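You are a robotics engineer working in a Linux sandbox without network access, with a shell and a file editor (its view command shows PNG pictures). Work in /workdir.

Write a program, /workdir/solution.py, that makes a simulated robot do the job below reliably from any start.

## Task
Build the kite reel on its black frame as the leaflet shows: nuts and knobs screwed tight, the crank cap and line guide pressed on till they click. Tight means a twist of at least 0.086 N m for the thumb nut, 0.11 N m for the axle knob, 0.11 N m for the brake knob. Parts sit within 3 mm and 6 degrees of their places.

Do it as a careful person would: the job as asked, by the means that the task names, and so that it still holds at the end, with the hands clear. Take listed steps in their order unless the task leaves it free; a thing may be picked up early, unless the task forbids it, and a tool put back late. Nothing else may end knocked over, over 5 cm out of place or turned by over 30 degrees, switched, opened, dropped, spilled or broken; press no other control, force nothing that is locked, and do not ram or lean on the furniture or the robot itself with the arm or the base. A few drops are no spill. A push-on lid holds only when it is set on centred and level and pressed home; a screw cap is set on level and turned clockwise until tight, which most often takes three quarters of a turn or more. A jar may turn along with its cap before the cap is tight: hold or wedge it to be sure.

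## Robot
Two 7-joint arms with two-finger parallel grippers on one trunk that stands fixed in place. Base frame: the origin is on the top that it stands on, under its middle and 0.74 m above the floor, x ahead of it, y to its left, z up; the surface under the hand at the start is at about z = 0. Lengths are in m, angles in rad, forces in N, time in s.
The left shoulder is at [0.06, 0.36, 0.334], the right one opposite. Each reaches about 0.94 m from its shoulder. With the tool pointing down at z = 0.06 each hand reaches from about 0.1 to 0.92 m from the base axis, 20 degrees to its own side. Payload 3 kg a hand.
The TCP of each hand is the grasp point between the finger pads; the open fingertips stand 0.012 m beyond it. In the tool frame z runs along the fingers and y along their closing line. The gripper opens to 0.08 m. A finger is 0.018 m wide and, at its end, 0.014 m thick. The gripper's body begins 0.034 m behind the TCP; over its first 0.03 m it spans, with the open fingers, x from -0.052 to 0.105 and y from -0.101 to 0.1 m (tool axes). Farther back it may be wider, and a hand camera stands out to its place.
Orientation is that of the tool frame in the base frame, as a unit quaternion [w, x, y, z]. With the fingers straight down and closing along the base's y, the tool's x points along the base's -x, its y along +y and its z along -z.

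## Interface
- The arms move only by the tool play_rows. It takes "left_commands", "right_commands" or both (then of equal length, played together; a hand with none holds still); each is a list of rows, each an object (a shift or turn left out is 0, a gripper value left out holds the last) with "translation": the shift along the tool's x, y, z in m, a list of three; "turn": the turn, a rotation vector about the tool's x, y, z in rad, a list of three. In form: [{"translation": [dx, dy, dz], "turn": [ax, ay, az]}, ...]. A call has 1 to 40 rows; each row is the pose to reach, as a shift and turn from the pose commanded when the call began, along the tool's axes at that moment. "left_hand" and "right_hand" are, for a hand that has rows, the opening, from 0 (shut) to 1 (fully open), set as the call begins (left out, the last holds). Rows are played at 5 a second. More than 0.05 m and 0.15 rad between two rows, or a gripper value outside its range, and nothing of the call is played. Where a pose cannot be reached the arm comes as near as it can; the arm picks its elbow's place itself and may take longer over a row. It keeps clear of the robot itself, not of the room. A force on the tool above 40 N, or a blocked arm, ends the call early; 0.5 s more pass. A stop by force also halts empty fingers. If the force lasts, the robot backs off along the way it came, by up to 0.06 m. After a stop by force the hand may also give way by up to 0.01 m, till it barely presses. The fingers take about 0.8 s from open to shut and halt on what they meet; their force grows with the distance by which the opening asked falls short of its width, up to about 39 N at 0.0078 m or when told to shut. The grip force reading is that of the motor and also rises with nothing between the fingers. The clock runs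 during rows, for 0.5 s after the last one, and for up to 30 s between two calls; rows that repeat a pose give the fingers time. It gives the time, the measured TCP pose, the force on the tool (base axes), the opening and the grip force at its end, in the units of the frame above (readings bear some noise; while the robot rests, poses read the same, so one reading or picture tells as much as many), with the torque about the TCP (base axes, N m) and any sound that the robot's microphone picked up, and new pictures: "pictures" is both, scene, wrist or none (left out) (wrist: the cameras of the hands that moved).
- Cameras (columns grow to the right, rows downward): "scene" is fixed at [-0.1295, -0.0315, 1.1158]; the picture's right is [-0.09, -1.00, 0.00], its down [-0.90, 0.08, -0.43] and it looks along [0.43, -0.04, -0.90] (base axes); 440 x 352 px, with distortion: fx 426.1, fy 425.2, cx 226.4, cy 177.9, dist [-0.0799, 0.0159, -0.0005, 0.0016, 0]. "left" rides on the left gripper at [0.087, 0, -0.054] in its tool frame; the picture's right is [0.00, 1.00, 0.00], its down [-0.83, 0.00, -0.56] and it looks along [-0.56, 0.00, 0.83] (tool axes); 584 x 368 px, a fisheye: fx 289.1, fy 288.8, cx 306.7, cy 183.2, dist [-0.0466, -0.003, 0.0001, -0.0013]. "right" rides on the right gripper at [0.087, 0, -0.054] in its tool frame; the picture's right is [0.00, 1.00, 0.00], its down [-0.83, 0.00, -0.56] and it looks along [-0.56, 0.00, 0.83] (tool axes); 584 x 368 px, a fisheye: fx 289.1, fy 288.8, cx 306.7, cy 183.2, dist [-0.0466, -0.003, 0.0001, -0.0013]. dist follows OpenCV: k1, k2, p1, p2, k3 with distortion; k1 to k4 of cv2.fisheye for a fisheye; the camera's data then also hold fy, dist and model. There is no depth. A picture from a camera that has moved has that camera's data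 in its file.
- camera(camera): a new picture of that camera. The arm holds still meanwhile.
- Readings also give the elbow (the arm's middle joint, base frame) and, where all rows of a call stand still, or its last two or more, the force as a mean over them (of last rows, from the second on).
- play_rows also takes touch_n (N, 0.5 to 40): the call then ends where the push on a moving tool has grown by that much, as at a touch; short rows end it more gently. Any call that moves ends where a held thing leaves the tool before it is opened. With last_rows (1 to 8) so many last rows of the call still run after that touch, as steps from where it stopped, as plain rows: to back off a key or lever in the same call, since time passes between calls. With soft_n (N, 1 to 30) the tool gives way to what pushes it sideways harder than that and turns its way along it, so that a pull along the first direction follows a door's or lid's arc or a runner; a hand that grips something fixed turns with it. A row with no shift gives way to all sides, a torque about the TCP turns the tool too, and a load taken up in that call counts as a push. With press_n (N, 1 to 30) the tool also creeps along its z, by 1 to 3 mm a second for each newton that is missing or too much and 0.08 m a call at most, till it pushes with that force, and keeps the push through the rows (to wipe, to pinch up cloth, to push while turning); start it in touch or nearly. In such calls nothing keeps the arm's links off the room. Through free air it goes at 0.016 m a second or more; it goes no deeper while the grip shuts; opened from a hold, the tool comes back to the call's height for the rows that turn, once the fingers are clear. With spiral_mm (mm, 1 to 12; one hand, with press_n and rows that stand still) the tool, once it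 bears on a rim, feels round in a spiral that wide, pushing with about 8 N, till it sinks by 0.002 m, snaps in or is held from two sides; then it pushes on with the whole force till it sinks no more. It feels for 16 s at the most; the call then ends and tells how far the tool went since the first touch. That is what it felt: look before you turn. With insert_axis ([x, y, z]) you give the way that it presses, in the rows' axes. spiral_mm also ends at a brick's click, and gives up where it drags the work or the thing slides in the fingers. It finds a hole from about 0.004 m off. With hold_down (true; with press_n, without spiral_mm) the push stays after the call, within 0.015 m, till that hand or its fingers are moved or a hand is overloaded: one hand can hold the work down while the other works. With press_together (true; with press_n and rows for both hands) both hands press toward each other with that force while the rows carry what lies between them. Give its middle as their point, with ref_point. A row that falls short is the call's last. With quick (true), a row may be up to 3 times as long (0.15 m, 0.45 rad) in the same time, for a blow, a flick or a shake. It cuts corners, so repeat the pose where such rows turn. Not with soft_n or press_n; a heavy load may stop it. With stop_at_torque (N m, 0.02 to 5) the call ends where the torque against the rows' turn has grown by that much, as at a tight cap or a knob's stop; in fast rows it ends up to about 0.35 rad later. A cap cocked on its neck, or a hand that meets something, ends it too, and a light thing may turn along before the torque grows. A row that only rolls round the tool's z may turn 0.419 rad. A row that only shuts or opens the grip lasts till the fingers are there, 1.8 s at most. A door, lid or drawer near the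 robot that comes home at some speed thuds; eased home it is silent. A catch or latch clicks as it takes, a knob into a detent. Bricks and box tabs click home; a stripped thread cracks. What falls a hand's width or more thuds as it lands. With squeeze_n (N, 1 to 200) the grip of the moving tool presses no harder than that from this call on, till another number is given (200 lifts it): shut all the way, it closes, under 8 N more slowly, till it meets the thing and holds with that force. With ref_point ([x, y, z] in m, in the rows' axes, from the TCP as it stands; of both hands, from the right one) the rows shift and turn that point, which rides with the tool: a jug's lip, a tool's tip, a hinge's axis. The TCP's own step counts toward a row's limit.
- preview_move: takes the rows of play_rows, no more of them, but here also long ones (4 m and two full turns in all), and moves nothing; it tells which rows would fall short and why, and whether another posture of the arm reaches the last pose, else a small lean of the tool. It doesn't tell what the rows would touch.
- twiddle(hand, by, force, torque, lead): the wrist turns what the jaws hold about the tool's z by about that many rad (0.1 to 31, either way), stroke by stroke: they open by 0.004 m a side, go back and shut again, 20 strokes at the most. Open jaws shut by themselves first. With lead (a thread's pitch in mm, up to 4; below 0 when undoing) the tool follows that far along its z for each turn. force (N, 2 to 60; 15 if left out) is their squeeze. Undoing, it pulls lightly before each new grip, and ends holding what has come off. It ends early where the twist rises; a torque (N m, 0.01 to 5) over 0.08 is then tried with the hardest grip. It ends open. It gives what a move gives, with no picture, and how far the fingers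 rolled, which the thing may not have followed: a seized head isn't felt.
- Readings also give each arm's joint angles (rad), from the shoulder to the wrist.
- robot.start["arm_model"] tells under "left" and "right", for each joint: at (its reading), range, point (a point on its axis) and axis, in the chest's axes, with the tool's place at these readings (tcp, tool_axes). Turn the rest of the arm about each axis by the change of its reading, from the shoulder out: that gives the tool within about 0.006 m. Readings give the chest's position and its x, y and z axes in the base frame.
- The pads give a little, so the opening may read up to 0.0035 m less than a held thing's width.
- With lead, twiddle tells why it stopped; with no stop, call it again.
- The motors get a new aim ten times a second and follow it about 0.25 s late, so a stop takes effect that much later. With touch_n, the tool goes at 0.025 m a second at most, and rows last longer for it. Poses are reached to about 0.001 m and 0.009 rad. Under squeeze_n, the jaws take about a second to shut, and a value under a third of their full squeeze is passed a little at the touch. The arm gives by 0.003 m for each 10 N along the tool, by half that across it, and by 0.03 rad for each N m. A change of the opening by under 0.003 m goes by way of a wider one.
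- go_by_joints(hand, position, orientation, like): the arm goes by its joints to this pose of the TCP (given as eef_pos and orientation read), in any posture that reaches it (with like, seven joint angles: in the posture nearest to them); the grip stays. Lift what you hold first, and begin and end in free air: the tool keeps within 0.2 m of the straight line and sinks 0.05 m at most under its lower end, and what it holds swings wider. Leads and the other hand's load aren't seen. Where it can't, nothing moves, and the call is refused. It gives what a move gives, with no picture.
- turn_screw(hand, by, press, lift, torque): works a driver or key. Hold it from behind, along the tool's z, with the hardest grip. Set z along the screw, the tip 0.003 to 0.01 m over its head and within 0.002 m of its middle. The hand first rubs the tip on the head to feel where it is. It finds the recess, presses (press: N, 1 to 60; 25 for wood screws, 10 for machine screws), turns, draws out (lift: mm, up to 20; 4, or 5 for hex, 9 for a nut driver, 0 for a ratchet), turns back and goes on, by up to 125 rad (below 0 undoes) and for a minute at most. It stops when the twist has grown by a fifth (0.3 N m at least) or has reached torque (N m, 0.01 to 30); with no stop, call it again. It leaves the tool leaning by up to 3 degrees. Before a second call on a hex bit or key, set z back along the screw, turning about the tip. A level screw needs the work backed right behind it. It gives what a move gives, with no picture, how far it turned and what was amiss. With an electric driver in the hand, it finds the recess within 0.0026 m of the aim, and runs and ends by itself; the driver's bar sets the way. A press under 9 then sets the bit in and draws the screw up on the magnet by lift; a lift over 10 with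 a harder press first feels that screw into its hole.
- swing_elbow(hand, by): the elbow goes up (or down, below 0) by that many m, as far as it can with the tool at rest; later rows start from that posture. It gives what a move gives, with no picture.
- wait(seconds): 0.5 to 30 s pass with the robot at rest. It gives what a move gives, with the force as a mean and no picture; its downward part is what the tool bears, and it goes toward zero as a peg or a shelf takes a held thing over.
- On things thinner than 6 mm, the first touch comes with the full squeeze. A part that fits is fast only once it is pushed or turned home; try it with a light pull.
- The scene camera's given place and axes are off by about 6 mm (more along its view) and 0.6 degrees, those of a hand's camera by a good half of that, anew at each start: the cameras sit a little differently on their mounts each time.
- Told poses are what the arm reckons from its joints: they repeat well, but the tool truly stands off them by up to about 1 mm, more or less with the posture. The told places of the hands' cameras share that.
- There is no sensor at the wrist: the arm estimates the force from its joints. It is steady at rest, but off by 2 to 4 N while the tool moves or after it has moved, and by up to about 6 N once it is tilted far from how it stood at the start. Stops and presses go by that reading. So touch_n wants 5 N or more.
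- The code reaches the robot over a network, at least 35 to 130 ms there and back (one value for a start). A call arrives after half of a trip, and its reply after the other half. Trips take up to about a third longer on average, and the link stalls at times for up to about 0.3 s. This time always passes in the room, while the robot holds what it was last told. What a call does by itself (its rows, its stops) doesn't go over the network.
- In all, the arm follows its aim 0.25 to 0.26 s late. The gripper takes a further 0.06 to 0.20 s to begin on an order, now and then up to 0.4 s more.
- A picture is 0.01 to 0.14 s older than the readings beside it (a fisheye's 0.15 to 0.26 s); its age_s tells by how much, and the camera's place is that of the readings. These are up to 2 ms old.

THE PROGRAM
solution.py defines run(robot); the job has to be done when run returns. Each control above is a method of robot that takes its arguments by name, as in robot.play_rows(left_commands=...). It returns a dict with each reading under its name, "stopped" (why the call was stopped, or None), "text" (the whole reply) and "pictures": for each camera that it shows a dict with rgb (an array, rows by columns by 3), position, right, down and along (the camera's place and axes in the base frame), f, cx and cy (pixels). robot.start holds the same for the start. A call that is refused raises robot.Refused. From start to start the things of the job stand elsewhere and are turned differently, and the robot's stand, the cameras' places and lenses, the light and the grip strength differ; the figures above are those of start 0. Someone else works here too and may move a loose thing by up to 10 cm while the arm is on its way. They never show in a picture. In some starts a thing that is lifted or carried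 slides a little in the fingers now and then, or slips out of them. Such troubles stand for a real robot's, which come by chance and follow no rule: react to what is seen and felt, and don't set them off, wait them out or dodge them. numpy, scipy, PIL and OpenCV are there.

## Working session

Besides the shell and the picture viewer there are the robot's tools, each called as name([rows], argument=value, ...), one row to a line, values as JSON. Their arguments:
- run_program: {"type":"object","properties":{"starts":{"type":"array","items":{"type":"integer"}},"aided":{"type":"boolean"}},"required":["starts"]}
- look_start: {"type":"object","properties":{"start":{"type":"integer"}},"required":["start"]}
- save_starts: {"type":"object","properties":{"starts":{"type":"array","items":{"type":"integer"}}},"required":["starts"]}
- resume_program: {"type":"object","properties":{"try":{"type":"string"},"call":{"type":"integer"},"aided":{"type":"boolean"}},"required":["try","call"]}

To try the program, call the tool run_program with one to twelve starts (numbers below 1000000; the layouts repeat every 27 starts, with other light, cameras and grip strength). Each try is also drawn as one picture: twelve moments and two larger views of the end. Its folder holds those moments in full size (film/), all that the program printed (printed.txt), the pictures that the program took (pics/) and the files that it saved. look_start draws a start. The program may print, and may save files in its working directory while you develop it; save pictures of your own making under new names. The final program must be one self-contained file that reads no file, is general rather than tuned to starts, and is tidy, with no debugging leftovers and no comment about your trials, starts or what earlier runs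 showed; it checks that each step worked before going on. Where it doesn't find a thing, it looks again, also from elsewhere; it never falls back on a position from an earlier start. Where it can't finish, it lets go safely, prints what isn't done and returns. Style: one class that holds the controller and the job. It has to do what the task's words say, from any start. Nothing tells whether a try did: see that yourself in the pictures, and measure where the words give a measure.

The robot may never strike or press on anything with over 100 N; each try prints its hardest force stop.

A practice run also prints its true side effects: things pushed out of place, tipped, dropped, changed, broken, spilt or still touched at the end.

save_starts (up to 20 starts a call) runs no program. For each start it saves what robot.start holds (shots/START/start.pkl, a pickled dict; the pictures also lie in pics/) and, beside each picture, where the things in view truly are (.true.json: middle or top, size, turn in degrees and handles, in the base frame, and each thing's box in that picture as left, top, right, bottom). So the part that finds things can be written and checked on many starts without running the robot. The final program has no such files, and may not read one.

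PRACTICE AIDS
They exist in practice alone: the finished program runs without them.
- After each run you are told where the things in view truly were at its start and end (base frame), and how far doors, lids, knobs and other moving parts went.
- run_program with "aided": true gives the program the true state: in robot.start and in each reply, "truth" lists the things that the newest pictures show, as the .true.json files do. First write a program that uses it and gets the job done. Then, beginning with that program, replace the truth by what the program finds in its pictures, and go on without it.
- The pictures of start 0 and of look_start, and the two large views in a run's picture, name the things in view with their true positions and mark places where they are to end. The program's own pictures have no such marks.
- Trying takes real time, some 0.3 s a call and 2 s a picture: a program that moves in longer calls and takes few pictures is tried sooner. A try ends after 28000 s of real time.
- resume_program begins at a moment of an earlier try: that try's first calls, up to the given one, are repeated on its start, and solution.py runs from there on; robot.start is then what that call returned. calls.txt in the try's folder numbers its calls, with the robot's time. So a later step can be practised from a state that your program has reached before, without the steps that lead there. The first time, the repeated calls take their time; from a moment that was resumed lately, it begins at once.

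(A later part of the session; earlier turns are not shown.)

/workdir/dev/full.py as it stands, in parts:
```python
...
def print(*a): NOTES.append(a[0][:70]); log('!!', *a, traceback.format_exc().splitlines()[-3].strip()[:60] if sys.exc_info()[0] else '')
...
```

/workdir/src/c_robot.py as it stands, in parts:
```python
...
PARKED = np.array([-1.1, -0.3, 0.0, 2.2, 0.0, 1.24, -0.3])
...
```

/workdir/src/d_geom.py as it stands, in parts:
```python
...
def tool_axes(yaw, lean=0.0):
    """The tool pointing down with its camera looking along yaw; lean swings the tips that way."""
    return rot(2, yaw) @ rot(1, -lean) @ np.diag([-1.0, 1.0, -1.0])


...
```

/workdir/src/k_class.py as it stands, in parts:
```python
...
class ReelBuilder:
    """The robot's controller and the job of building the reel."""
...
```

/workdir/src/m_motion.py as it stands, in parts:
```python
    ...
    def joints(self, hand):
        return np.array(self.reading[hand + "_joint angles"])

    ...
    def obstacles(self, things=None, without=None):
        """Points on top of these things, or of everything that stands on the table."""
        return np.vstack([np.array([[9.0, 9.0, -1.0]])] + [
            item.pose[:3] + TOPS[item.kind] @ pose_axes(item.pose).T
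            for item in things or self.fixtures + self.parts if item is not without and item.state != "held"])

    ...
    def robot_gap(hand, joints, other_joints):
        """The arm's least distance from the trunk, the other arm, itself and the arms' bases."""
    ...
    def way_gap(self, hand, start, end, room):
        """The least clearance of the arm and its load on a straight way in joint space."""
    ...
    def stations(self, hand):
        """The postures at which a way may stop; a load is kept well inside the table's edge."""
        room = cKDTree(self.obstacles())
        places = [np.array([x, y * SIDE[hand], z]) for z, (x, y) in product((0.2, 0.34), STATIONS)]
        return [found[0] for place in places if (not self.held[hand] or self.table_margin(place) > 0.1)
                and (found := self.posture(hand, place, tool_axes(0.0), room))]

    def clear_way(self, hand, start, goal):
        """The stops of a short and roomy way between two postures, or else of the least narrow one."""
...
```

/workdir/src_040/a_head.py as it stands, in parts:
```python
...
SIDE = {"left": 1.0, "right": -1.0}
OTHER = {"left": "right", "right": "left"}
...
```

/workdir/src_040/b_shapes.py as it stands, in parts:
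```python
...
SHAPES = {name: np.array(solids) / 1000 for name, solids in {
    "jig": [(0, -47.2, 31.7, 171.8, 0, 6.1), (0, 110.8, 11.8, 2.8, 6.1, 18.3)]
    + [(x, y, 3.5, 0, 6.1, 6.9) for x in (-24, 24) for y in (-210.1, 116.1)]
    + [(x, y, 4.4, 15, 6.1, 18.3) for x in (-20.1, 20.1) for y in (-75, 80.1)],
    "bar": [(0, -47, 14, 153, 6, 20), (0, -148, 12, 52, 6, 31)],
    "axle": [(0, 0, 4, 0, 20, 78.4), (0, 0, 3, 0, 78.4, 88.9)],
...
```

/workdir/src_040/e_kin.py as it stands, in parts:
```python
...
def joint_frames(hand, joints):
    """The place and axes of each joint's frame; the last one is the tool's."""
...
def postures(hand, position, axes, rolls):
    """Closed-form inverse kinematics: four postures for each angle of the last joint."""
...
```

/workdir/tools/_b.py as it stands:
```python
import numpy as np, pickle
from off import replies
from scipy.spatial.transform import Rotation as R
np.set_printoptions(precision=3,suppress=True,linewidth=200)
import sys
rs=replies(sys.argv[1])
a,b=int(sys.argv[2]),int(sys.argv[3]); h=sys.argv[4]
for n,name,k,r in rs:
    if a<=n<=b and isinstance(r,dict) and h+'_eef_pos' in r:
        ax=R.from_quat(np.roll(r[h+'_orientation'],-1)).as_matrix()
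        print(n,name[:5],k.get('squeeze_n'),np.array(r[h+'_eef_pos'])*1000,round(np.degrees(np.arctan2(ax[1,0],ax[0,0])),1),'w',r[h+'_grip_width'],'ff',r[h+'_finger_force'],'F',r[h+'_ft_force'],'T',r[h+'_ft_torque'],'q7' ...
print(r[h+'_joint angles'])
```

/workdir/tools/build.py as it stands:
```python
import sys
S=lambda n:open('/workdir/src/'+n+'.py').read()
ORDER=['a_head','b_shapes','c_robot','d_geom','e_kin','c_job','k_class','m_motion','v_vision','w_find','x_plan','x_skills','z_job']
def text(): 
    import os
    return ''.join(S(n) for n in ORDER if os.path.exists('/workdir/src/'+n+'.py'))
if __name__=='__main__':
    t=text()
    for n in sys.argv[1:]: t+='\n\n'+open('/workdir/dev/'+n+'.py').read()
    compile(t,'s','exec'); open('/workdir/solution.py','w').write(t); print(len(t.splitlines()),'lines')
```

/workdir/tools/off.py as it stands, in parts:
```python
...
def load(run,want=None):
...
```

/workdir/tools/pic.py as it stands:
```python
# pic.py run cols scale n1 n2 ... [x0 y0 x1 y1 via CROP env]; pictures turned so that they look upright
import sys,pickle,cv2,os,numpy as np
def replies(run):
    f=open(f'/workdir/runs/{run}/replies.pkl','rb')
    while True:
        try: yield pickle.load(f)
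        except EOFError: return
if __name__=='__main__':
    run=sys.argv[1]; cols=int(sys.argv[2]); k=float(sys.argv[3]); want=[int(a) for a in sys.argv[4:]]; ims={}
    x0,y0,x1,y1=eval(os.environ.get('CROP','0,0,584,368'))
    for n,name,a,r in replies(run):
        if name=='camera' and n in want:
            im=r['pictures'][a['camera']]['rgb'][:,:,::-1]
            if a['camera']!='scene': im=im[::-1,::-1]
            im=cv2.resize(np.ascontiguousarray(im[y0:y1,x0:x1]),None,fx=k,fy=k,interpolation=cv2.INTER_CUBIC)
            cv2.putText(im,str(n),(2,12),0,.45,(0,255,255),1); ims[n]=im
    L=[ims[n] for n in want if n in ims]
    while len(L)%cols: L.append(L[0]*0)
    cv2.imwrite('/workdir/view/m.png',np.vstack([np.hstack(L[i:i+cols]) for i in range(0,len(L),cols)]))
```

View /workdir/view/m.png

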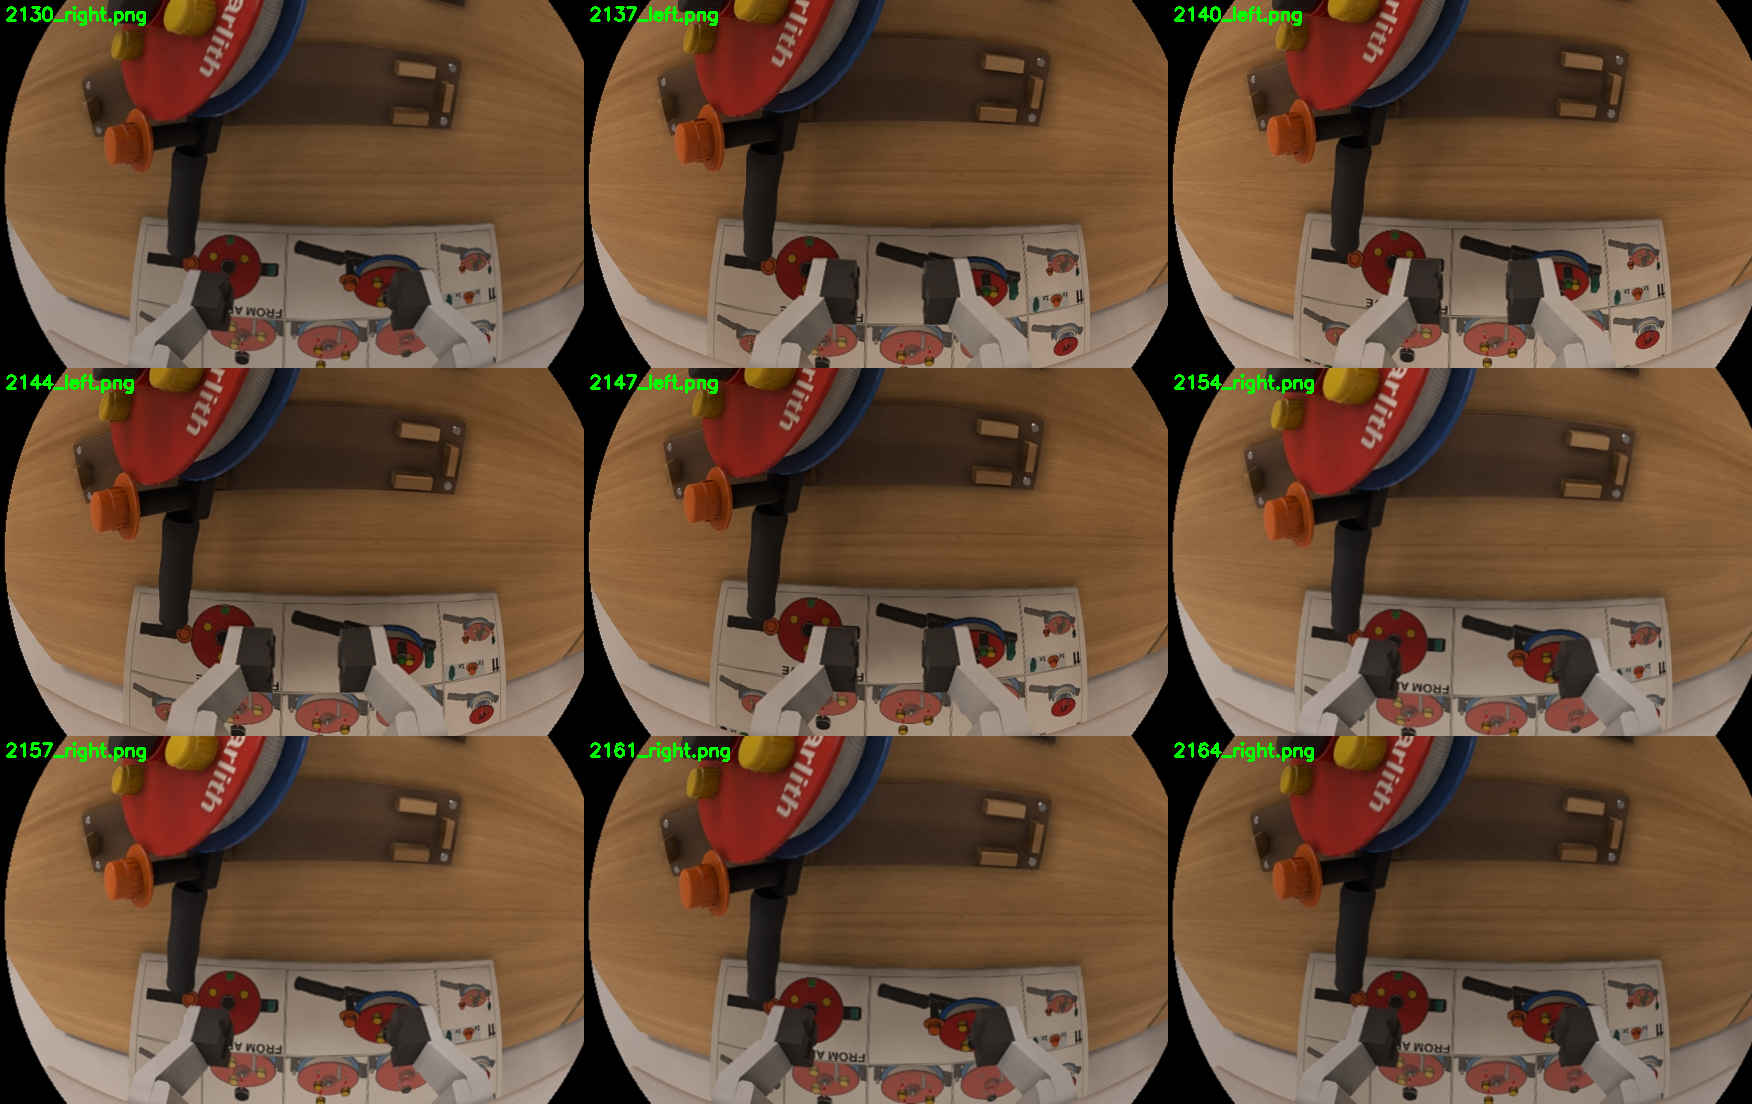

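```bash
cd /workdir/tools && cat > _i.py <<'E'
from off import *
import json,glob
s=pickle.load(open('/workdir/shots/202/start.pkl','rb'))
for k in s:
    if k.startswith(('left_eef','right_eef','left_j','right_j','left_or','right_or')): print(k,s[k])
b=ReelBuilder(SimpleNamespace(start=s))
print(b.fixtures, SHAPES['unseen'])
for h in SIDE:
    print(h,b.robot_gap(h,b.joints(h),b.joints(OTHER[h])))
E
OMP_NUM_THREADS=1 python3 _i.py; cat ../runs/041_start202/calls.txt | tr '\n' ' '
```

```text
left_eef_pos [0.5537, -0.082, 0.2624]
left_orientation [0.0, 0.0, 1.0, 0.0]
left_joint angles [-0.056, 0.632, 0.97, 1.662, -0.562, 1.154, 1.061]
right_eef_pos [0.4084, -0.5279, 0.3587]
right_orientation [0.0, -0.001, 1.0, 0.0]
right_joint angles [-0.45, -0.518, 0.0, 2.515, 0.0, 1.145, -0.45]
[namespace(kind='unseen', pose=array([0., 0., 0., 0., 0., 0.]), state='fixed')] [[0.65 0.1  0.29 0.6  0.   0.27]]
left 0.10756850069986021
right 0.11731536036640741
1 1.5 s play_rows 2 2.5 s play_rows 3 3.3 s play_rows 4 5.9 s go_by_joints 5 9.4 s play_rows 6 10.9 s play_rows 7 14.4 s play_rows 8 15.2 s play_rows 9 18.4 s play_rows 10 19.1 s play_rows 11 22.8 s play_rows 12 23.5 s play_rows 13 27.0 s play_rows 14 27.8 s play_rows 15 30.9 s play_rows 16 31.7 s play_rows 17 35.2 s play_rows 18 36.0 s play_rows 19 39.9 s play_rows 20 40.7 s play_rows 21 44.0 s play_rows 22 44.8 s play_rows 23 48.3 s play_rows 24 49.1 s play_rows 25 52.5 s play_rows 26 53.3 s play_rows 27 56.5 s play_rows 28 57.3 s play_rows 29 61.0 s play_rows 30 61.8 s play_rows 31 64.9 s play_rows 32 65.7 s play_rows 
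```

View /workdir/runs/041_start202/film.png

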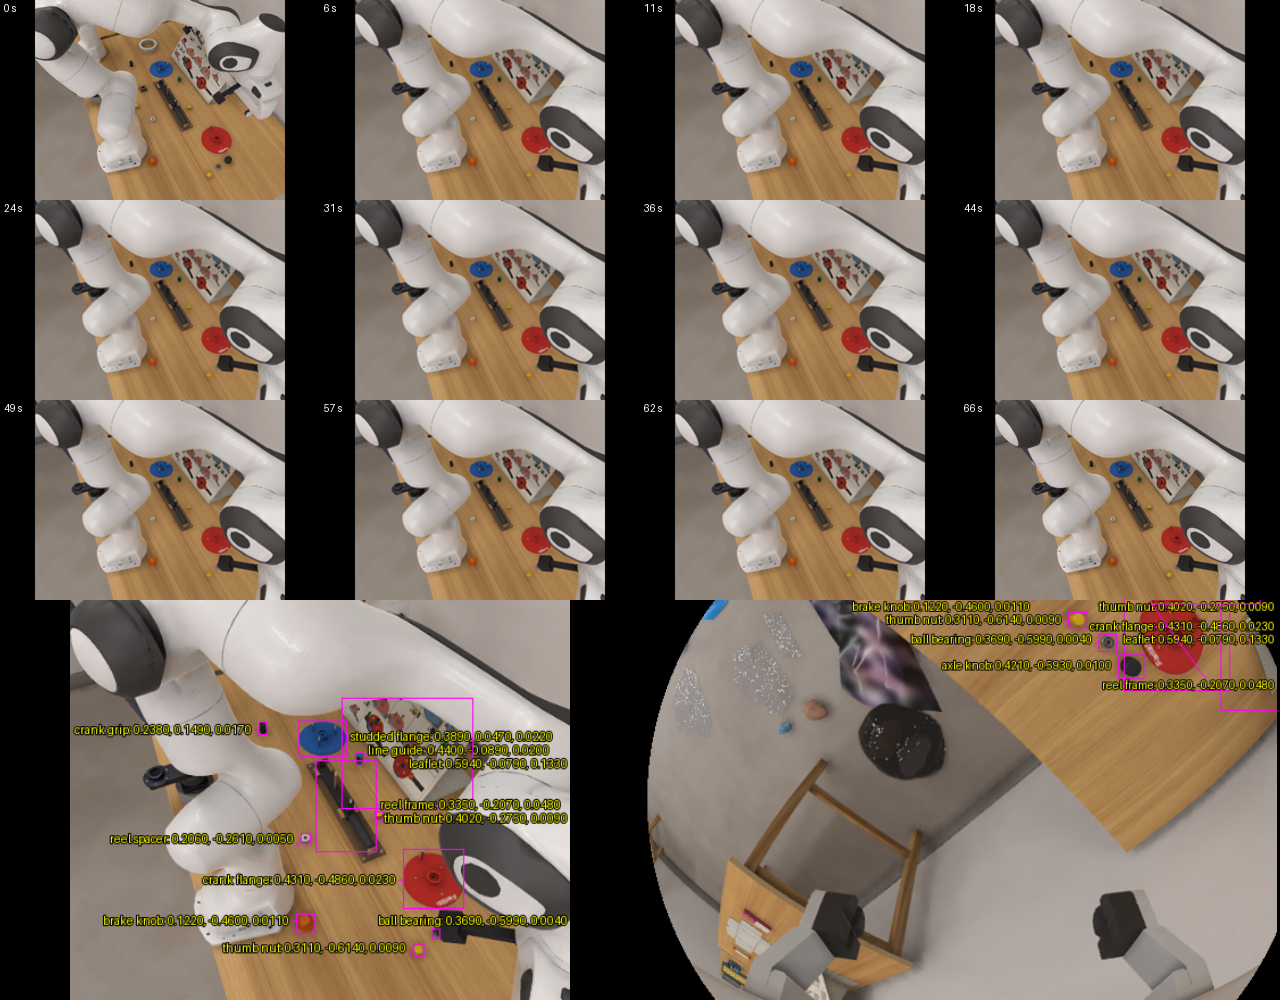

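```bash
cd /workdir/runs/041_start208 && sed -n '1945,2008p' calls.txt | awk '{printf "%s:%s:%s ", $1,$2,substr($4,1,4); for(i=5;i<=NF;i++) printf "%s ",$i}'; echo; cd /workdir/tools; python3 - <<'E'
import glob,json,cv2,numpy as np,os
fs=sorted(glob.glob('/workdir/runs/041_start208/pics/*.png'),key=lambda f:int(os.path.basename(f).split('_')[0]))[-42:-33]
L=[]
for f in fs:
    j=json.load(open(f[:-3]+'json')); print(os.path.basename(f),np.round(j['position'],4),np.round(j['right'],2))
    im=cv2.imread(f); cv2.putText(im,os.path.basename(f),(5,20),0,.6,(0,255,0),2); L.append(im)
cv2.imwrite('/workdir/view/m.png',np.vstack([np.hstack(L[i:i+3]) for i in (0,3,6)]))
E
grep -h -A22 "pick line guide" ../runs/040_start87/log.txt | tail -24 | cut -c1-200
```

```text
1945:3010.4:play 1946:3011.4:play 1947:3012.9:play 1948:3013.8:play 1949:3014.8:play 1950:3015.9:wait 1951:3016.1:came 1952:3017.2:play 1953:3018.0:play 1954:3019.2:wait 1955:3019.3:came 1956:3023.1:play 1957:3024.0:play 1958:3026.3:go_b 1959:3028.8:go_b 1960:3031.4:go_b 1961:3033.8:go_b 1962:3036.5:go_b 1963:3037.6:play 1964:3038.5:play 1965:3039.5:play 1966:3040.7:wait 1967:3040.8:came 1968:3041.9:play 1969:3042.9:play 1970:3044.1:wait 1971:3044.2:came 1972:3045.7:play 1973:3048.1:go_b 1974:3049.4:play 1975:3051.3:go_b 1976:3052.4:play 1977:3053.3:play 1978:3054.3:play 1979:3055.5:wait 1980:3055.6:came 1981:3056.7:play 1982:3057.5:play 1983:3058.7:wait 1984:3058.8:came 1985:3061.9:play 1986:3062.8:play 1987:3065.2:play 1988:3067.8:play 1989:3069.0:wait 1990:3069.1:came 1991:3070.7:play 1992:3072.7:play 1993:3074.7:go_b 1994:3076.0:play 1995:3077.1:wait 1996:3077.3:came 1997:3078.2:play 1998:3079.5:play 1999:3084.9:play 2000:3085.8:play 2001:3086.8:play 2002:3092.6:play 2003:3093.5:play 2004:3094.5:play 2005:3100.9:play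 2006:3101.7:play 2007:3102.7:play 2008:3104.9:play 
1936_right.png [ 0.4305 -0.3474  0.105 ] [ 0.5   0.87 -0.  ]
1944_right.png [ 0.4301 -0.3479  0.0722] [0.5  0.87 0.  ]
1950_right.png [ 0.292  -0.1709  0.165 ] [-0.87  0.5  -0.  ]
1961_right.png [ 0.318  -0.1274  0.2132] [-0.87  0.5  -0.  ]
1965_right.png [ 0.2925 -0.1712  0.1889] [-0.87  0.5  -0.  ]
2028_right.png [ 0.3178 -0.1283  0.213 ] [-0.87  0.5   0.  ]
2032_right.png [ 0.2927 -0.1718  0.1882] [-0.87  0.5   0.  ]
2044_left.png [0.3352 0.118  0.184 ] [1. 0. 0.]
2048_left.png [0.3357 0.1679 0.1244] [ 1. -0.  0.]
    fit find_again [2109, 2113] [0.17 0.21 0.29 9.8 ] 0.75
   #2117 play_rows {'touch_n': 10} [ 183.4 -125.4   26.7] F [-0.2, -0.6, 0.5] T [0.0, 0.06, -0.08] w 0.0252 
  held [ 182.65 -125.88    0.    669.8 ] ([0.183, -0.125, 0.02], 129.0) offset [-4.44  0.   25.94] seen 0.0 w 0.0118 #2120 t3182 r3204
 put aside #2120 t3182 r3204
   #2126 play_rows {'touch_n': 6} [180.9 -80.5  34.2] F [-0.6, -1.9, -1.9] T [0.13, -0.14, -0.23] w 0.0118 stopped in row 7 (left hand): TOUCH
    fit measure_post [2138, 2142] [ 0.29 -0.08 -0.53  0.  ] 0.62
    fit measure_post [2138, 2142] [ 0.29 -0.08 -0.53  0.  ] 0.62
    fit measure_post [2138, 2142] [-0.21 -0.09 -0.53  0.  ] 0.61
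  post socket [-0.71 -0.08 -0.53  0.  ] #2142 t3210 r3236
 pick line guide [ 179.83  -80.33    0.   2640.  ] left yaw -119 lean 0.0 open 0.029 #2142 t3210 r3236
    fit find_again [2150, 2154] [-0.06 -0.11  0.96 14.54] 0.84
   #2161 play_rows {'touch_n': 10} [180.6 -80.1  26. ] F [0.8, -1.1, 0.2] T [0.07, 0.06, -0.06] w 0.0293 
    fit seen_in_hand [2164] [-0.32  0.07  0.    0.  ] 0.38
    in hand [ 0.22  0.55 25.14] (array([-0.25, -0.54,  6.1 ]), 0)
  held [ 180.54  -80.19   -0.   2614.54] ([0.18, -0.08, 0.02], 60.0) offset [-0.18  0.   25.14] seen [ 0.22  0.55 25.14] w 0.0217 #2166 t3240 r3261
    fit seen_in_hand [2170] [ 0.39 -0.08  0.    0.  ] 0.65
    in hand [ 0.74  0.4  25.14] (array([-0.03, -0.12,  6.4 ]), 0)
   #2173 play_rows {'touch_n': 6} [335.5  31.7  46.6] F [-0.2, -0.6, -0.6] T [0.23, -0.06, -0.05] w 0.0217 heard: snap
  lower to 21.5 foot 21.5
    fit inspect [2182, 2186] [ 0.28 -0.2   0.31  0.  ] 0.61
  fitted line guide [335.76  31.85  22.31] ([0.335, 0.032, 0.04], [0.021, 0.06], 90.0, 0) #2186 t3259 r3281
    fit measure_reel [2191] [ 0.57 -0.3  -0.49  6.44] 0.67
  reel left [335.07 -61.34] 179.4 [([0.335, -0.061, 0.052], -60.0), ([0.335, -0.061, 0.083], -181.0)] #2191 t3266 r3289
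!! The reel is built. 
```

View /workdir/view/m.png

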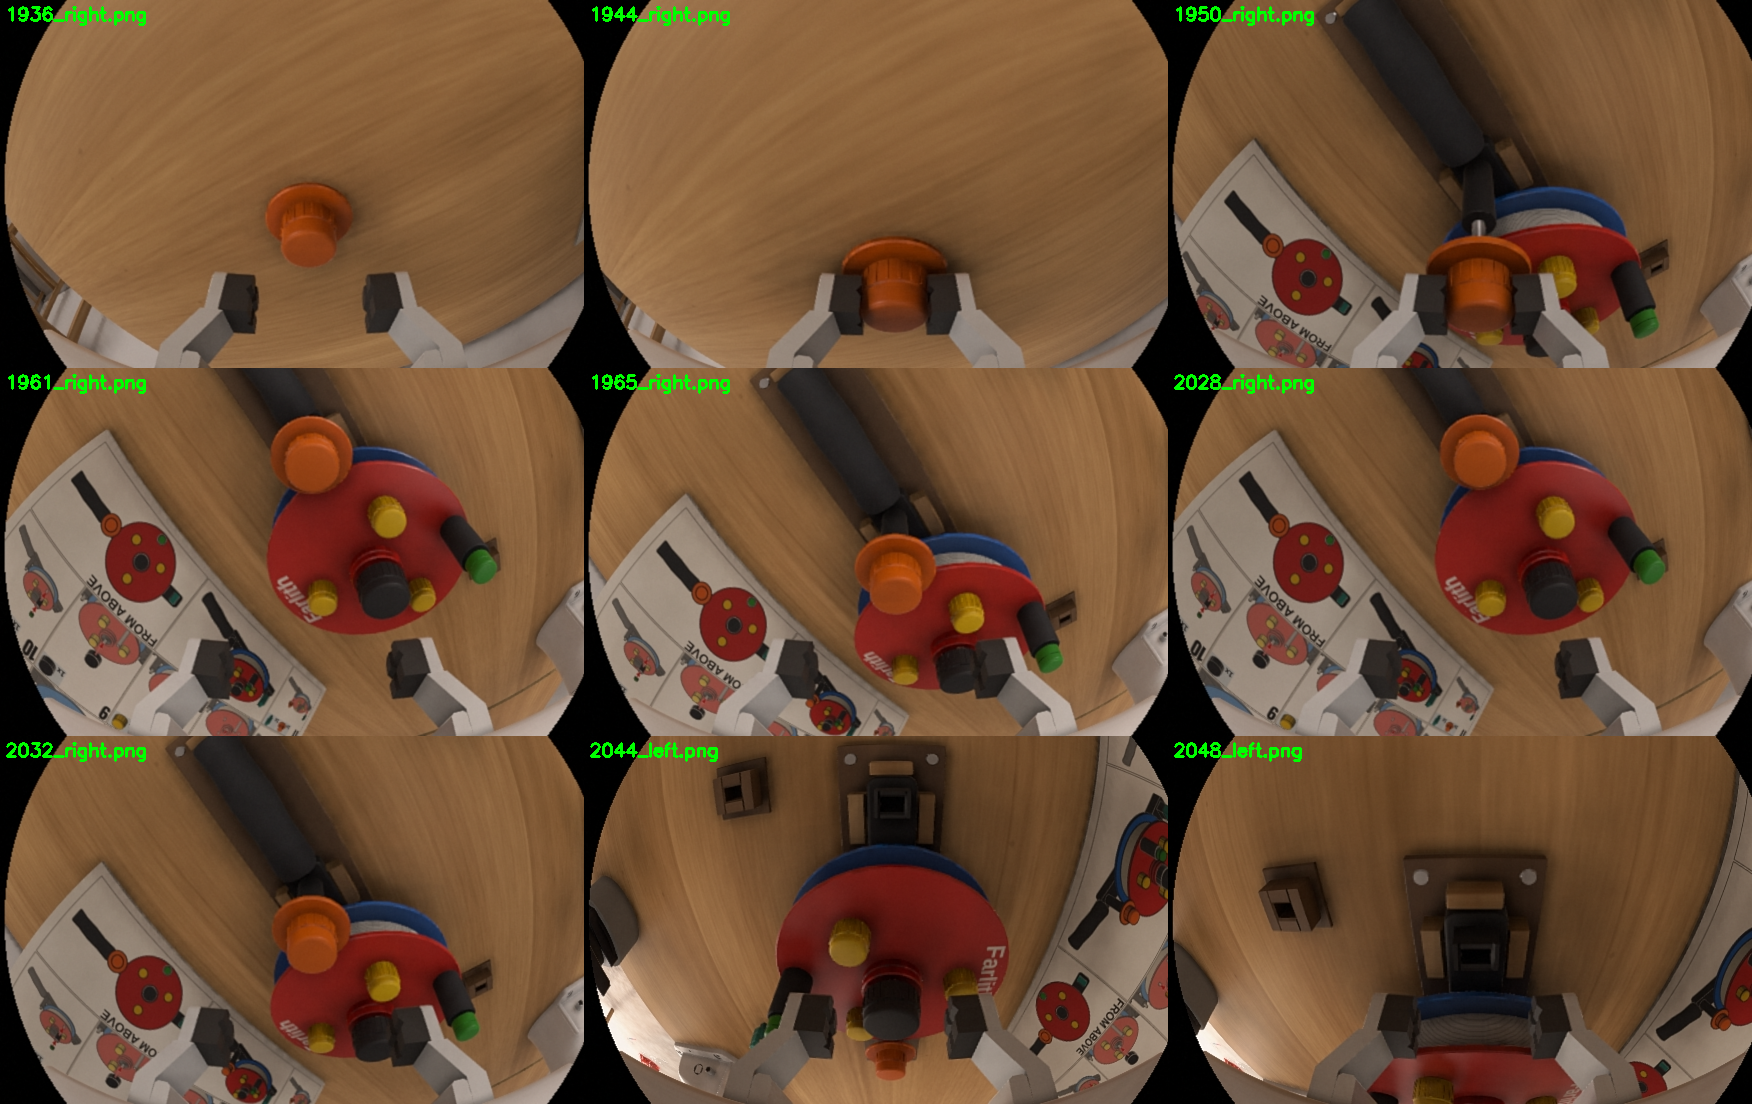

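```bash
cd /workdir/tools && cat > _i.py <<'E'
from off import *
s=pickle.load(open('/workdir/shots/202/start.pkl','rb'))
b=ReelBuilder(SimpleNamespace(start=s))
b.reading=dict(s); b.reading['right_joint angles']=PARKED
room=cKDTree(b.obstacles())
Q=postures('left',np.array([.49,-.082,.33]),tool_axes(0.),np.arange(-2.8,2.8,.02))
Q=Q[np.isfinite(Q).all(1)]; q0=np.array(s['left_joint angles'])
d=np.abs(Q-q0).max(1)
for q in Q[np.argsort(d)[[0,10,30]]]:
    print(q,'ends',b.way_gap('left',q,q,room),b.way_gap('left',PARKED,PARKED,room),'direct',b.way_gap('left',q,PARKED,room))
    for st in b.stations('left'): print('  ',joint_frames('left',st)[6][0],round(b.way_gap('left',q,st,room),3),round(b.way_gap('left',st,PARKED,room),3))
    print(b.clear_way('left',q,PARKED))
E
OMP_NUM_THREADS=1 python3 _i.py
```

```text
[-0.2   0.44  1.16  1.79 -0.43  1.2   1.08] ends 0.04600753486735313 0.12240870860476671 direct -0.0600635095315043
   [0.3  0.65 0.2 ] -0.04 0.006
   [0.42 0.45 0.2 ] -0.04 -0.039
   [0.38 0.2  0.2 ] -0.04 -0.039
   [0.28 0.05 0.2 ] -0.031 -0.027
   [ 0.3 -0.2  0.2] -0.039 -0.042
   [0.3  0.65 0.34] -0.016 0.076
   [0.42 0.45 0.34] 0.001 0.056
   [0.38 0.2  0.34] 0.002 0.056
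   [0.28 0.05 0.34] 0.0 0.064
   [ 0.3  -0.2   0.34] 0.0 -0.032
None
[ 0.04  0.3   0.84  1.8  -0.24  1.15  0.96] ends 0.04600753486735302 0.12240870860476671 direct -0.048030969957525205
   [0.3  0.65 0.2 ] -0.037 0.006
   [0.42 0.45 0.2 ] -0.039 -0.039
   [0.38 0.2  0.2 ] -0.039 -0.039
   [0.28 0.05 0.2 ] -0.022 -0.027
   [ 0.3 -0.2  0.2] -0.026 -0.042
   [0.3  0.65 0.34] -0.008 0.076
   [0.42 0.45 0.34] 0.034 0.056
   [0.38 0.2  0.34] 0.036 0.056
   [0.28 0.05 0.34] 0.034 0.064
   [ 0.3  -0.2   0.34] 0.03 -0.032
[[ 0.04  0.3   0.84  1.8  -0.24  1.15  0.96]
 [-0.25 -0.56  0.01  2.59  0.    1.1   0.33]
 [-1.1  -0.3   0.    2.2   0.    1.24 -0.3 ]]
[-0.32  1.15  1.72  1.72 -1.13  1.64  1.44] ends 0.03203249373649675 0.12240870860476671 direct -0.08700216851119869
   [0.3  0.65 0.2 ] -0.047 0.006
   [0.42 0.45 0.2 ] -0.045 -0.039
   [0.38 0.2  0.2 ] -0.047 -0.039
   [0.28 0.05 0.2 ] -0.033 -0.027
   [ 0.3 -0.2  0.2] -0.035 -0.042
   [0.3  0.65 0.34] -0.041 0.076
   [0.42 0.45 0.34] -0.039 0.056
   [0.38 0.2  0.34] -0.04 0.056
   [0.28 0.05 0.34] -0.031 0.064
   [ 0.3  -0.2   0.34] -0.037 -0.032
None
```

```bash
cd /workdir/tools; python3 - <<'E'
import glob,json,cv2,numpy as np,os
fs=sorted(glob.glob('/workdir/runs/041_start208/pics/*.png'),key=lambda f:int(os.path.basename(f).split('_')[0]))[-33:-27]
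L=[]
for f in fs:
    j=json.load(open(f[:-3]+'json')); print(os.path.basename(f),np.round(j['position'],4),np.round(j['right'],2))
    im=cv2.imread(f); cv2.putText(im,os.path.basename(f),(5,20),0,.6,(0,255,0),2); L.append(im)
cv2.imwrite('/workdir/view/m.png',np.vstack([np.hstack(L[i:i+3]) for i in (0,3)]))
E
ls ../shots | wc -l; grep -h -B1 -A1 "heard: snap" ../runs/040_*/log.txt ../runs/034_*/log.txt | grep "snap\|lower to" | cut -c1-170 | head -50
```

```text
2057_left.png [ 0.2134 -0.1463  0.1485] [ 0.58 -0.81 -0.  ]
2061_left.png [ 0.254  -0.1179  0.1235] [ 0.58 -0.81  0.  ]
2067_left.png [ 0.2534 -0.1153  0.0796] [ 0.61 -0.79  0.  ]
2073_left.png [0.3367 0.1676 0.1251] [ 1.  0. -0.]
2090_left.png [0.1049 0.0439 0.148 ] [ 0.51  0.86 -0.01]
2096_left.png [ 0.1046 -0.0428  0.1484] [-0.5   0.87 -0.01]
61
  lower to 97.2 foot 103.5
   #1698 play_rows {'press_n': 10, 'spiral_mm': 2} [287.5 -49.7 111.7] F [-2.3, 0.8, 2.2] T [-0.26, -0.24, 0.05] w 0.0149 the right tool went since the first touch: [-0.0
   #1996 play_rows {'touch_n': 6} [285.1 -18.2  46.1] F [0.4, 0.0, -0.5] T [0.33, -0.01, 0.19] w 0.0217 heard: snap
  lower to 21.5 foot 21.0
  lower to 97.0 foot 104.1
   #1471 play_rows {'press_n': 10, 'spiral_mm': 2} [ 344.3 -101.7  112.1] F [-0.7, 0.3, -0.6] T [-0.46, -0.36, 0.0] w 0.015 the left tool went since the first touch: [0.0
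  lower to 21.5 foot 22.2
   #1779 play_rows {'touch_n': 10} [336.4 -68.6  45.9] F [-1.2, -1.2, 0.3] T [0.0, -0.42, 0.08] w 0.0217 heard: snap | stopped in row 4 (left hand): TOUCH
  lower to 15.5 foot 20.7
  lower to 96.9 foot 98.6
   #1911 play_rows {'touch_n': 10} [339.4  -0.2 111.3] F [-2.6, 1.7, 4.3] T [-0.16, -0.2, 0.06] w 0.0151 heard: snap | stopped in row 4 (right hand): TOUCH
  lower to 92.4 foot 96.9
   #2173 play_rows {'touch_n': 6} [335.5  31.7  46.6] F [-0.2, -0.6, -0.6] T [0.23, -0.06, -0.05] w 0.0217 heard: snap
  lower to 21.5 foot 21.5
  lower to 96.8 foot 98.8
   #1403 play_rows {'touch_n': 10} [346.  198.4 112. ] F [-0.3, 3.6, 8.4] T [-0.41, -0.21, -0.17] w 0.0148 heard: snap
  lower to 92.3 foot 97.3
  lower to 21.7 foot 21.9
   #1642 play_rows {'touch_n': 10} [335.6 230.8  45.7] F [-4.4, -2.5, 6.5] T [-0.14, -0.18, -0.2] w 0.0217 heard: snap
  lower to 15.7 foot 20.6
  lower to 96.9 foot 98.9
   #1645 play_rows {'touch_n': 10} [243.8  48.7 112.7] F [-0.5, -0.3, 0.5] T [-0.3, -0.03, -0.1] w 0.015 heard: snap | stopped in row 5 (right hand): TOUCH
  lower to 92.4 foot 97.4
  lower to 22.2 foot 23.2
   #1920 play_rows {'touch_n': 10} [235.6  80.6  46.7] F [-1.2, 0.4, 0.6] T [-0.23, 0.05, -0.04] w 0.0218 heard: snap | stopped in row 4 (right hand): TOUCH
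  lower to 16.2 foot 21.2
  lower to 97.2 foot 97.6
   #3260 play_rows {'touch_n': 10} [332.7  49.1 111.8] F [0.6, -2.0, 2.5] T [0.05, 0.06, 0.11] w 0.0149 heard: snap | stopped in row 3 (left hand): TOUCH
  lower to 92.7 foot 96.6
  lower to 22.0 foot 29.5
   #3499 play_rows {'press_n': 10, 'spiral_mm': 2} [334.8  82.4  46. ] F [0.0, -1.7, 0.9] T [0.23, 0.05, 0.19] w 0.0218 the left tool went since the first touch: [-0.0004
  lower to 96.8 foot 103.7
   #2006 play_rows {'press_n': 10, 'spiral_mm': 2} [334.4 197.9 113.3] F [-0.7, -0.3, 0.8] T [-0.14, -0.03, 0.14] w 0.015 the left tool went since the first touch: [0.000
  lower to 21.8 foot 29.8
   #2269 play_rows {'press_n': 10, 'spiral_mm': 2} [335.6 230.7  45.6] F [-1.9, 0.5, 1.0] T [-0.04, -0.01, 0.02] w 0.0217 the right tool went since the first touch: [-0.0
  lower to 97.1 foot 99.1
   #1610 play_rows {'touch_n': 10} [346.8  -1.1 112.3] F [0.8, 1.1, 11.7] T [-0.05, -0.05, 0.17] w 0.0147 heard: snap
  lower to 92.6 foot 97.2
   #1829 play_rows {'touch_n': 6} [335.4  32.   46.5] F [0.8, 2.2, 1.7] T [-0.14, 0.1, 0.01] w 0.0217 heard: snap
  lower to 21.9 foot 21.8
  lower to 92.9 foot 97.0
   #1516 play_rows {'touch_n': 14} [329.2 299.9 110.4] F [-0.3, 4.1, 9.5] T [-0.04, 0.02, 0.02] w 0.0147 heard: snap
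  lower to 92.9 foot 96.0
  lower to 22.6 foot 22.1
   #1798 play_rows {'touch_n': 10} [335.1 331.8  46.5] F [0.0, -0.8, 7.5] T [0.01, -0.18, 0.34] w 0.0216 heard: snap
  lower to 16.6 foot 20.7
  lower to 96.9 foot 101.0
   #1335 play_rows {'touch_n': 10} [ 339.1 -100.3  114.3] F [-3.7, 1.4, 2.8] T [-0.1, -0.24, 0.1] w 0.0149 heard: snap | stopped in row 4 (right hand): TOUCH
  lower to 92.4 foot 99.3
   #1780 play_rows {'touch_n': 6} [335.5 -67.1  46.3] F [0.8, 0.9, 3.3] T [-0.19, 0.1, 0.26] w 0.0217 heard: snap
```

View /workdir/view/m.png

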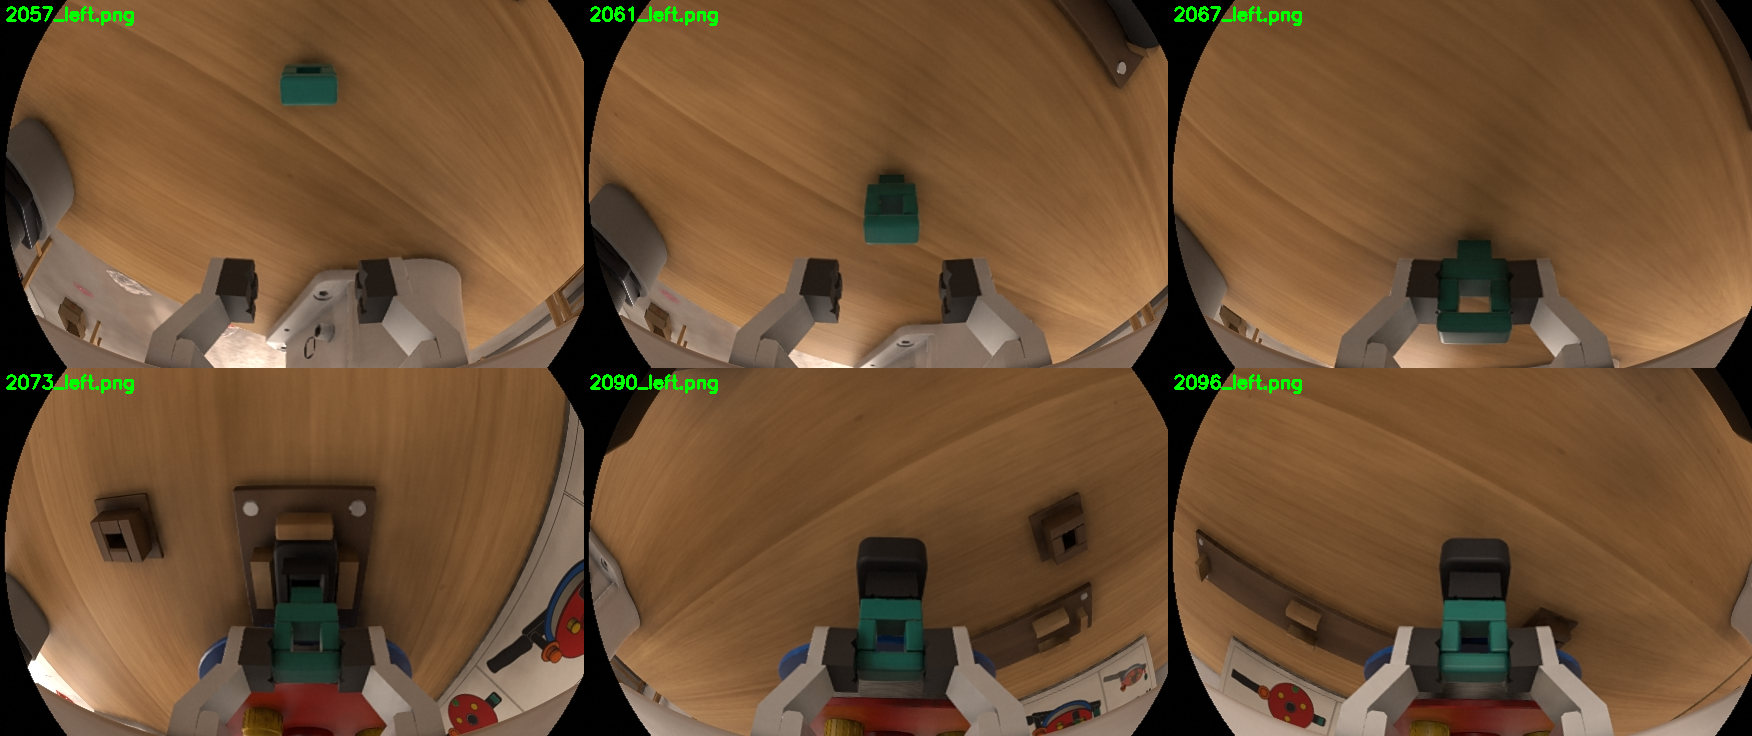

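```bash
cd /workdir/tools; OMP_NUM_THREADS=1 python3 _b.py 040_start156 2078 2087 right | cut -c1-170; grep -h "stopped" ../runs/040_start156/log.txt | tail -1 | cut -c1-500; grep -l "stopped while turning" ../runs/0[2-4]*/log.txt; cat > _j.py <<'E'
import numpy as np, sys
from pic import replies
for run in ['040_start156','040_start145','040_start99','034_start94','033_start101','033_start80','033_start56']:
    s=next(iter(replies(run)))[3]
    T=[t for n,name,k,r in replies(run) if isinstance(r,dict) for t in (r.get('truth') or []) if t['name']=='axle knob']
    if T: print(run,T[-1]); break
E
python3 _j.py; grep -n "knob" ../src/b_shapes.py; grep -n -A12 "pick axle knob \[179" ../runs/040_start156/log.txt | cut -c1-200
```

```text
2078 play_ 30.0 [334.5  39.   96.9] -110.2 w 0.0286 ff 22.1 F [3.0, -2.5, -0.5] T [0.29, 0.29, 0.05] q7 -0.255
2079 play_ None [334.2  39.1  97. ] -110.0 w 0.0376 ff 0.0 F [1.2, -2.8, -1.3] T [0.29, 0.32, -0.06] q7 -0.267
2080 play_ None [334.7  39.2  97. ] -69.6 w 0.0376 ff 0.0 F [0.9, -2.2, -0.2] T [0.06, 0.32, -0.01] q7 -0.913
2081 play_ 30.0 [334.1  39.   97. ] -110.4 w 0.0286 ff 22.0 F [0.6, -2.2, -0.4] T [0.11, 0.04, 0.01] q7 -0.241
2082 play_ None [334.  39.  97.] -110.2 w 0.0376 ff 0.0 F [-1.0, -2.6, -0.5] T [0.14, 0.12, 0.01] q7 -0.239
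2083 play_ None [334.3  38.9  97. ] -69.8 w 0.0376 ff 0.0 F [0.1, -3.1, 0.2] T [0.14, 0.32, 0.0] q7 -0.906
2084 play_ 30.0 [334.4  38.9  97.1] -80.9 w 0.0286 ff 22.1 F [1.5, -1.8, 0.0] T [0.04, 0.37, 0.11] q7 -0.728
2085 play_ None [334.4  38.9  97. ] -80.9 w 0.0366 ff 0.2 F [1.0, -2.3, -0.1] T [0.04, 0.38, 0.04] q7 -0.728
2086 play_ None [334.5  38.7 170.1] -81.0 w 0.0366 ff 0.0 F [0.5, -1.0, 0.0] T [-0.05, 0.27, -0.1] q7 -0.747
2087 play_ None [334.6  39.  170.1] -81.0 w 0.0597 ff 0.1 F [0.5, -1.3, 0.5] T [-0.09, 0.25, -0.07] q7 -0.747
[-1.105, -0.3, 0.003, 2.201, 0.0, 1.241, -0.304]
!! Trying again: the right hand was stopped while turning. File "solution.py", line 1582, in roll
../runs/040_start156/log.txt
040_start156 {'name': 'axle knob', 'centre': [0.335, 0.04, 0.088], 'size': [0.03, 0.03, 0.02], 'yaw': 113.0, 'tilt': 0, 'foot_top_z': [0.078, 0.098]}
27:    "axle knob": [(0, 0, 15, 0, 0.6, 12.3), (0, 0, 14.5, 0, 12.3, 19.2)],
30:    "brake knob": [(0, 0, 20, 0, 1.2, 2.6), (0, 0, 12, 0, 2.6, 12.4), (0, 0, 11.5, 0, 12.4, 21.1)],
278: pick axle knob [179.29   0.22   0.     0.  ] right yaw 45 lean 0.0 open 0.044 #1505 t2143 r2040
279-    fit find_again [1513, 1517] [-0.03  0.47 -0.35  0.  ] 0.57
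280-   #1520 play_rows {'touch_n': 10} [180.3  -0.7  18.7] F [0.4, -2.5, 1.4] T [0.08, 0.26, 0.14] w 0.044 
281-    fit seen_in_hand [1523] [0.2  0.21 0.   0.  ] 0.65
282-    in hand [-1.03  0.71 19.06] (array([-1.01, -0.02,  8.7 ]), 0)
283-  held [179.71  -0.08   0.     0.  ] ([0.181, 0.0, 0.01], 69.0) offset [-0.04  0.   19.06] seen [-1.03  0.71 19.06] w 0.0291 #1525 t2167 r2056
284-    fit seen_in_hand [1529] [ 0.18 -0.33  0.    0.  ] 0.66
285-    in hand [-1.7   0.83 19.05] (array([-0.33,  0.23,  8.3 ]), 0)
286-   #1531 play_rows {'touch_n': 6} [334.5  40.7 107.7] F [-0.5, -1.5, 0.0] T [0.02, 0.12, 0.03] w 0.0291 stopped in row 5 (right hand): TOUCH
287-  lower to 81.6 foot 88.6
288-   #1532 play_rows {'press_n': 10, 'spiral_mm': 2} [333.7  39.3 101.8] F [-0.3, -4.3, 9.5] T [0.13, 0.06, 0.08] w 0.0286 the right tool went since the first touch: [-0.0008, -0.0007, -0.0008]
289-   #1534 play_rows {'touch_n': 6} [333.7  39.4 101.8] F [-0.2, -3.8, 9.6] T [0.05, 0.08, 0.07] w 0.0286 
290-  lower to 81.6 foot 82.7
```

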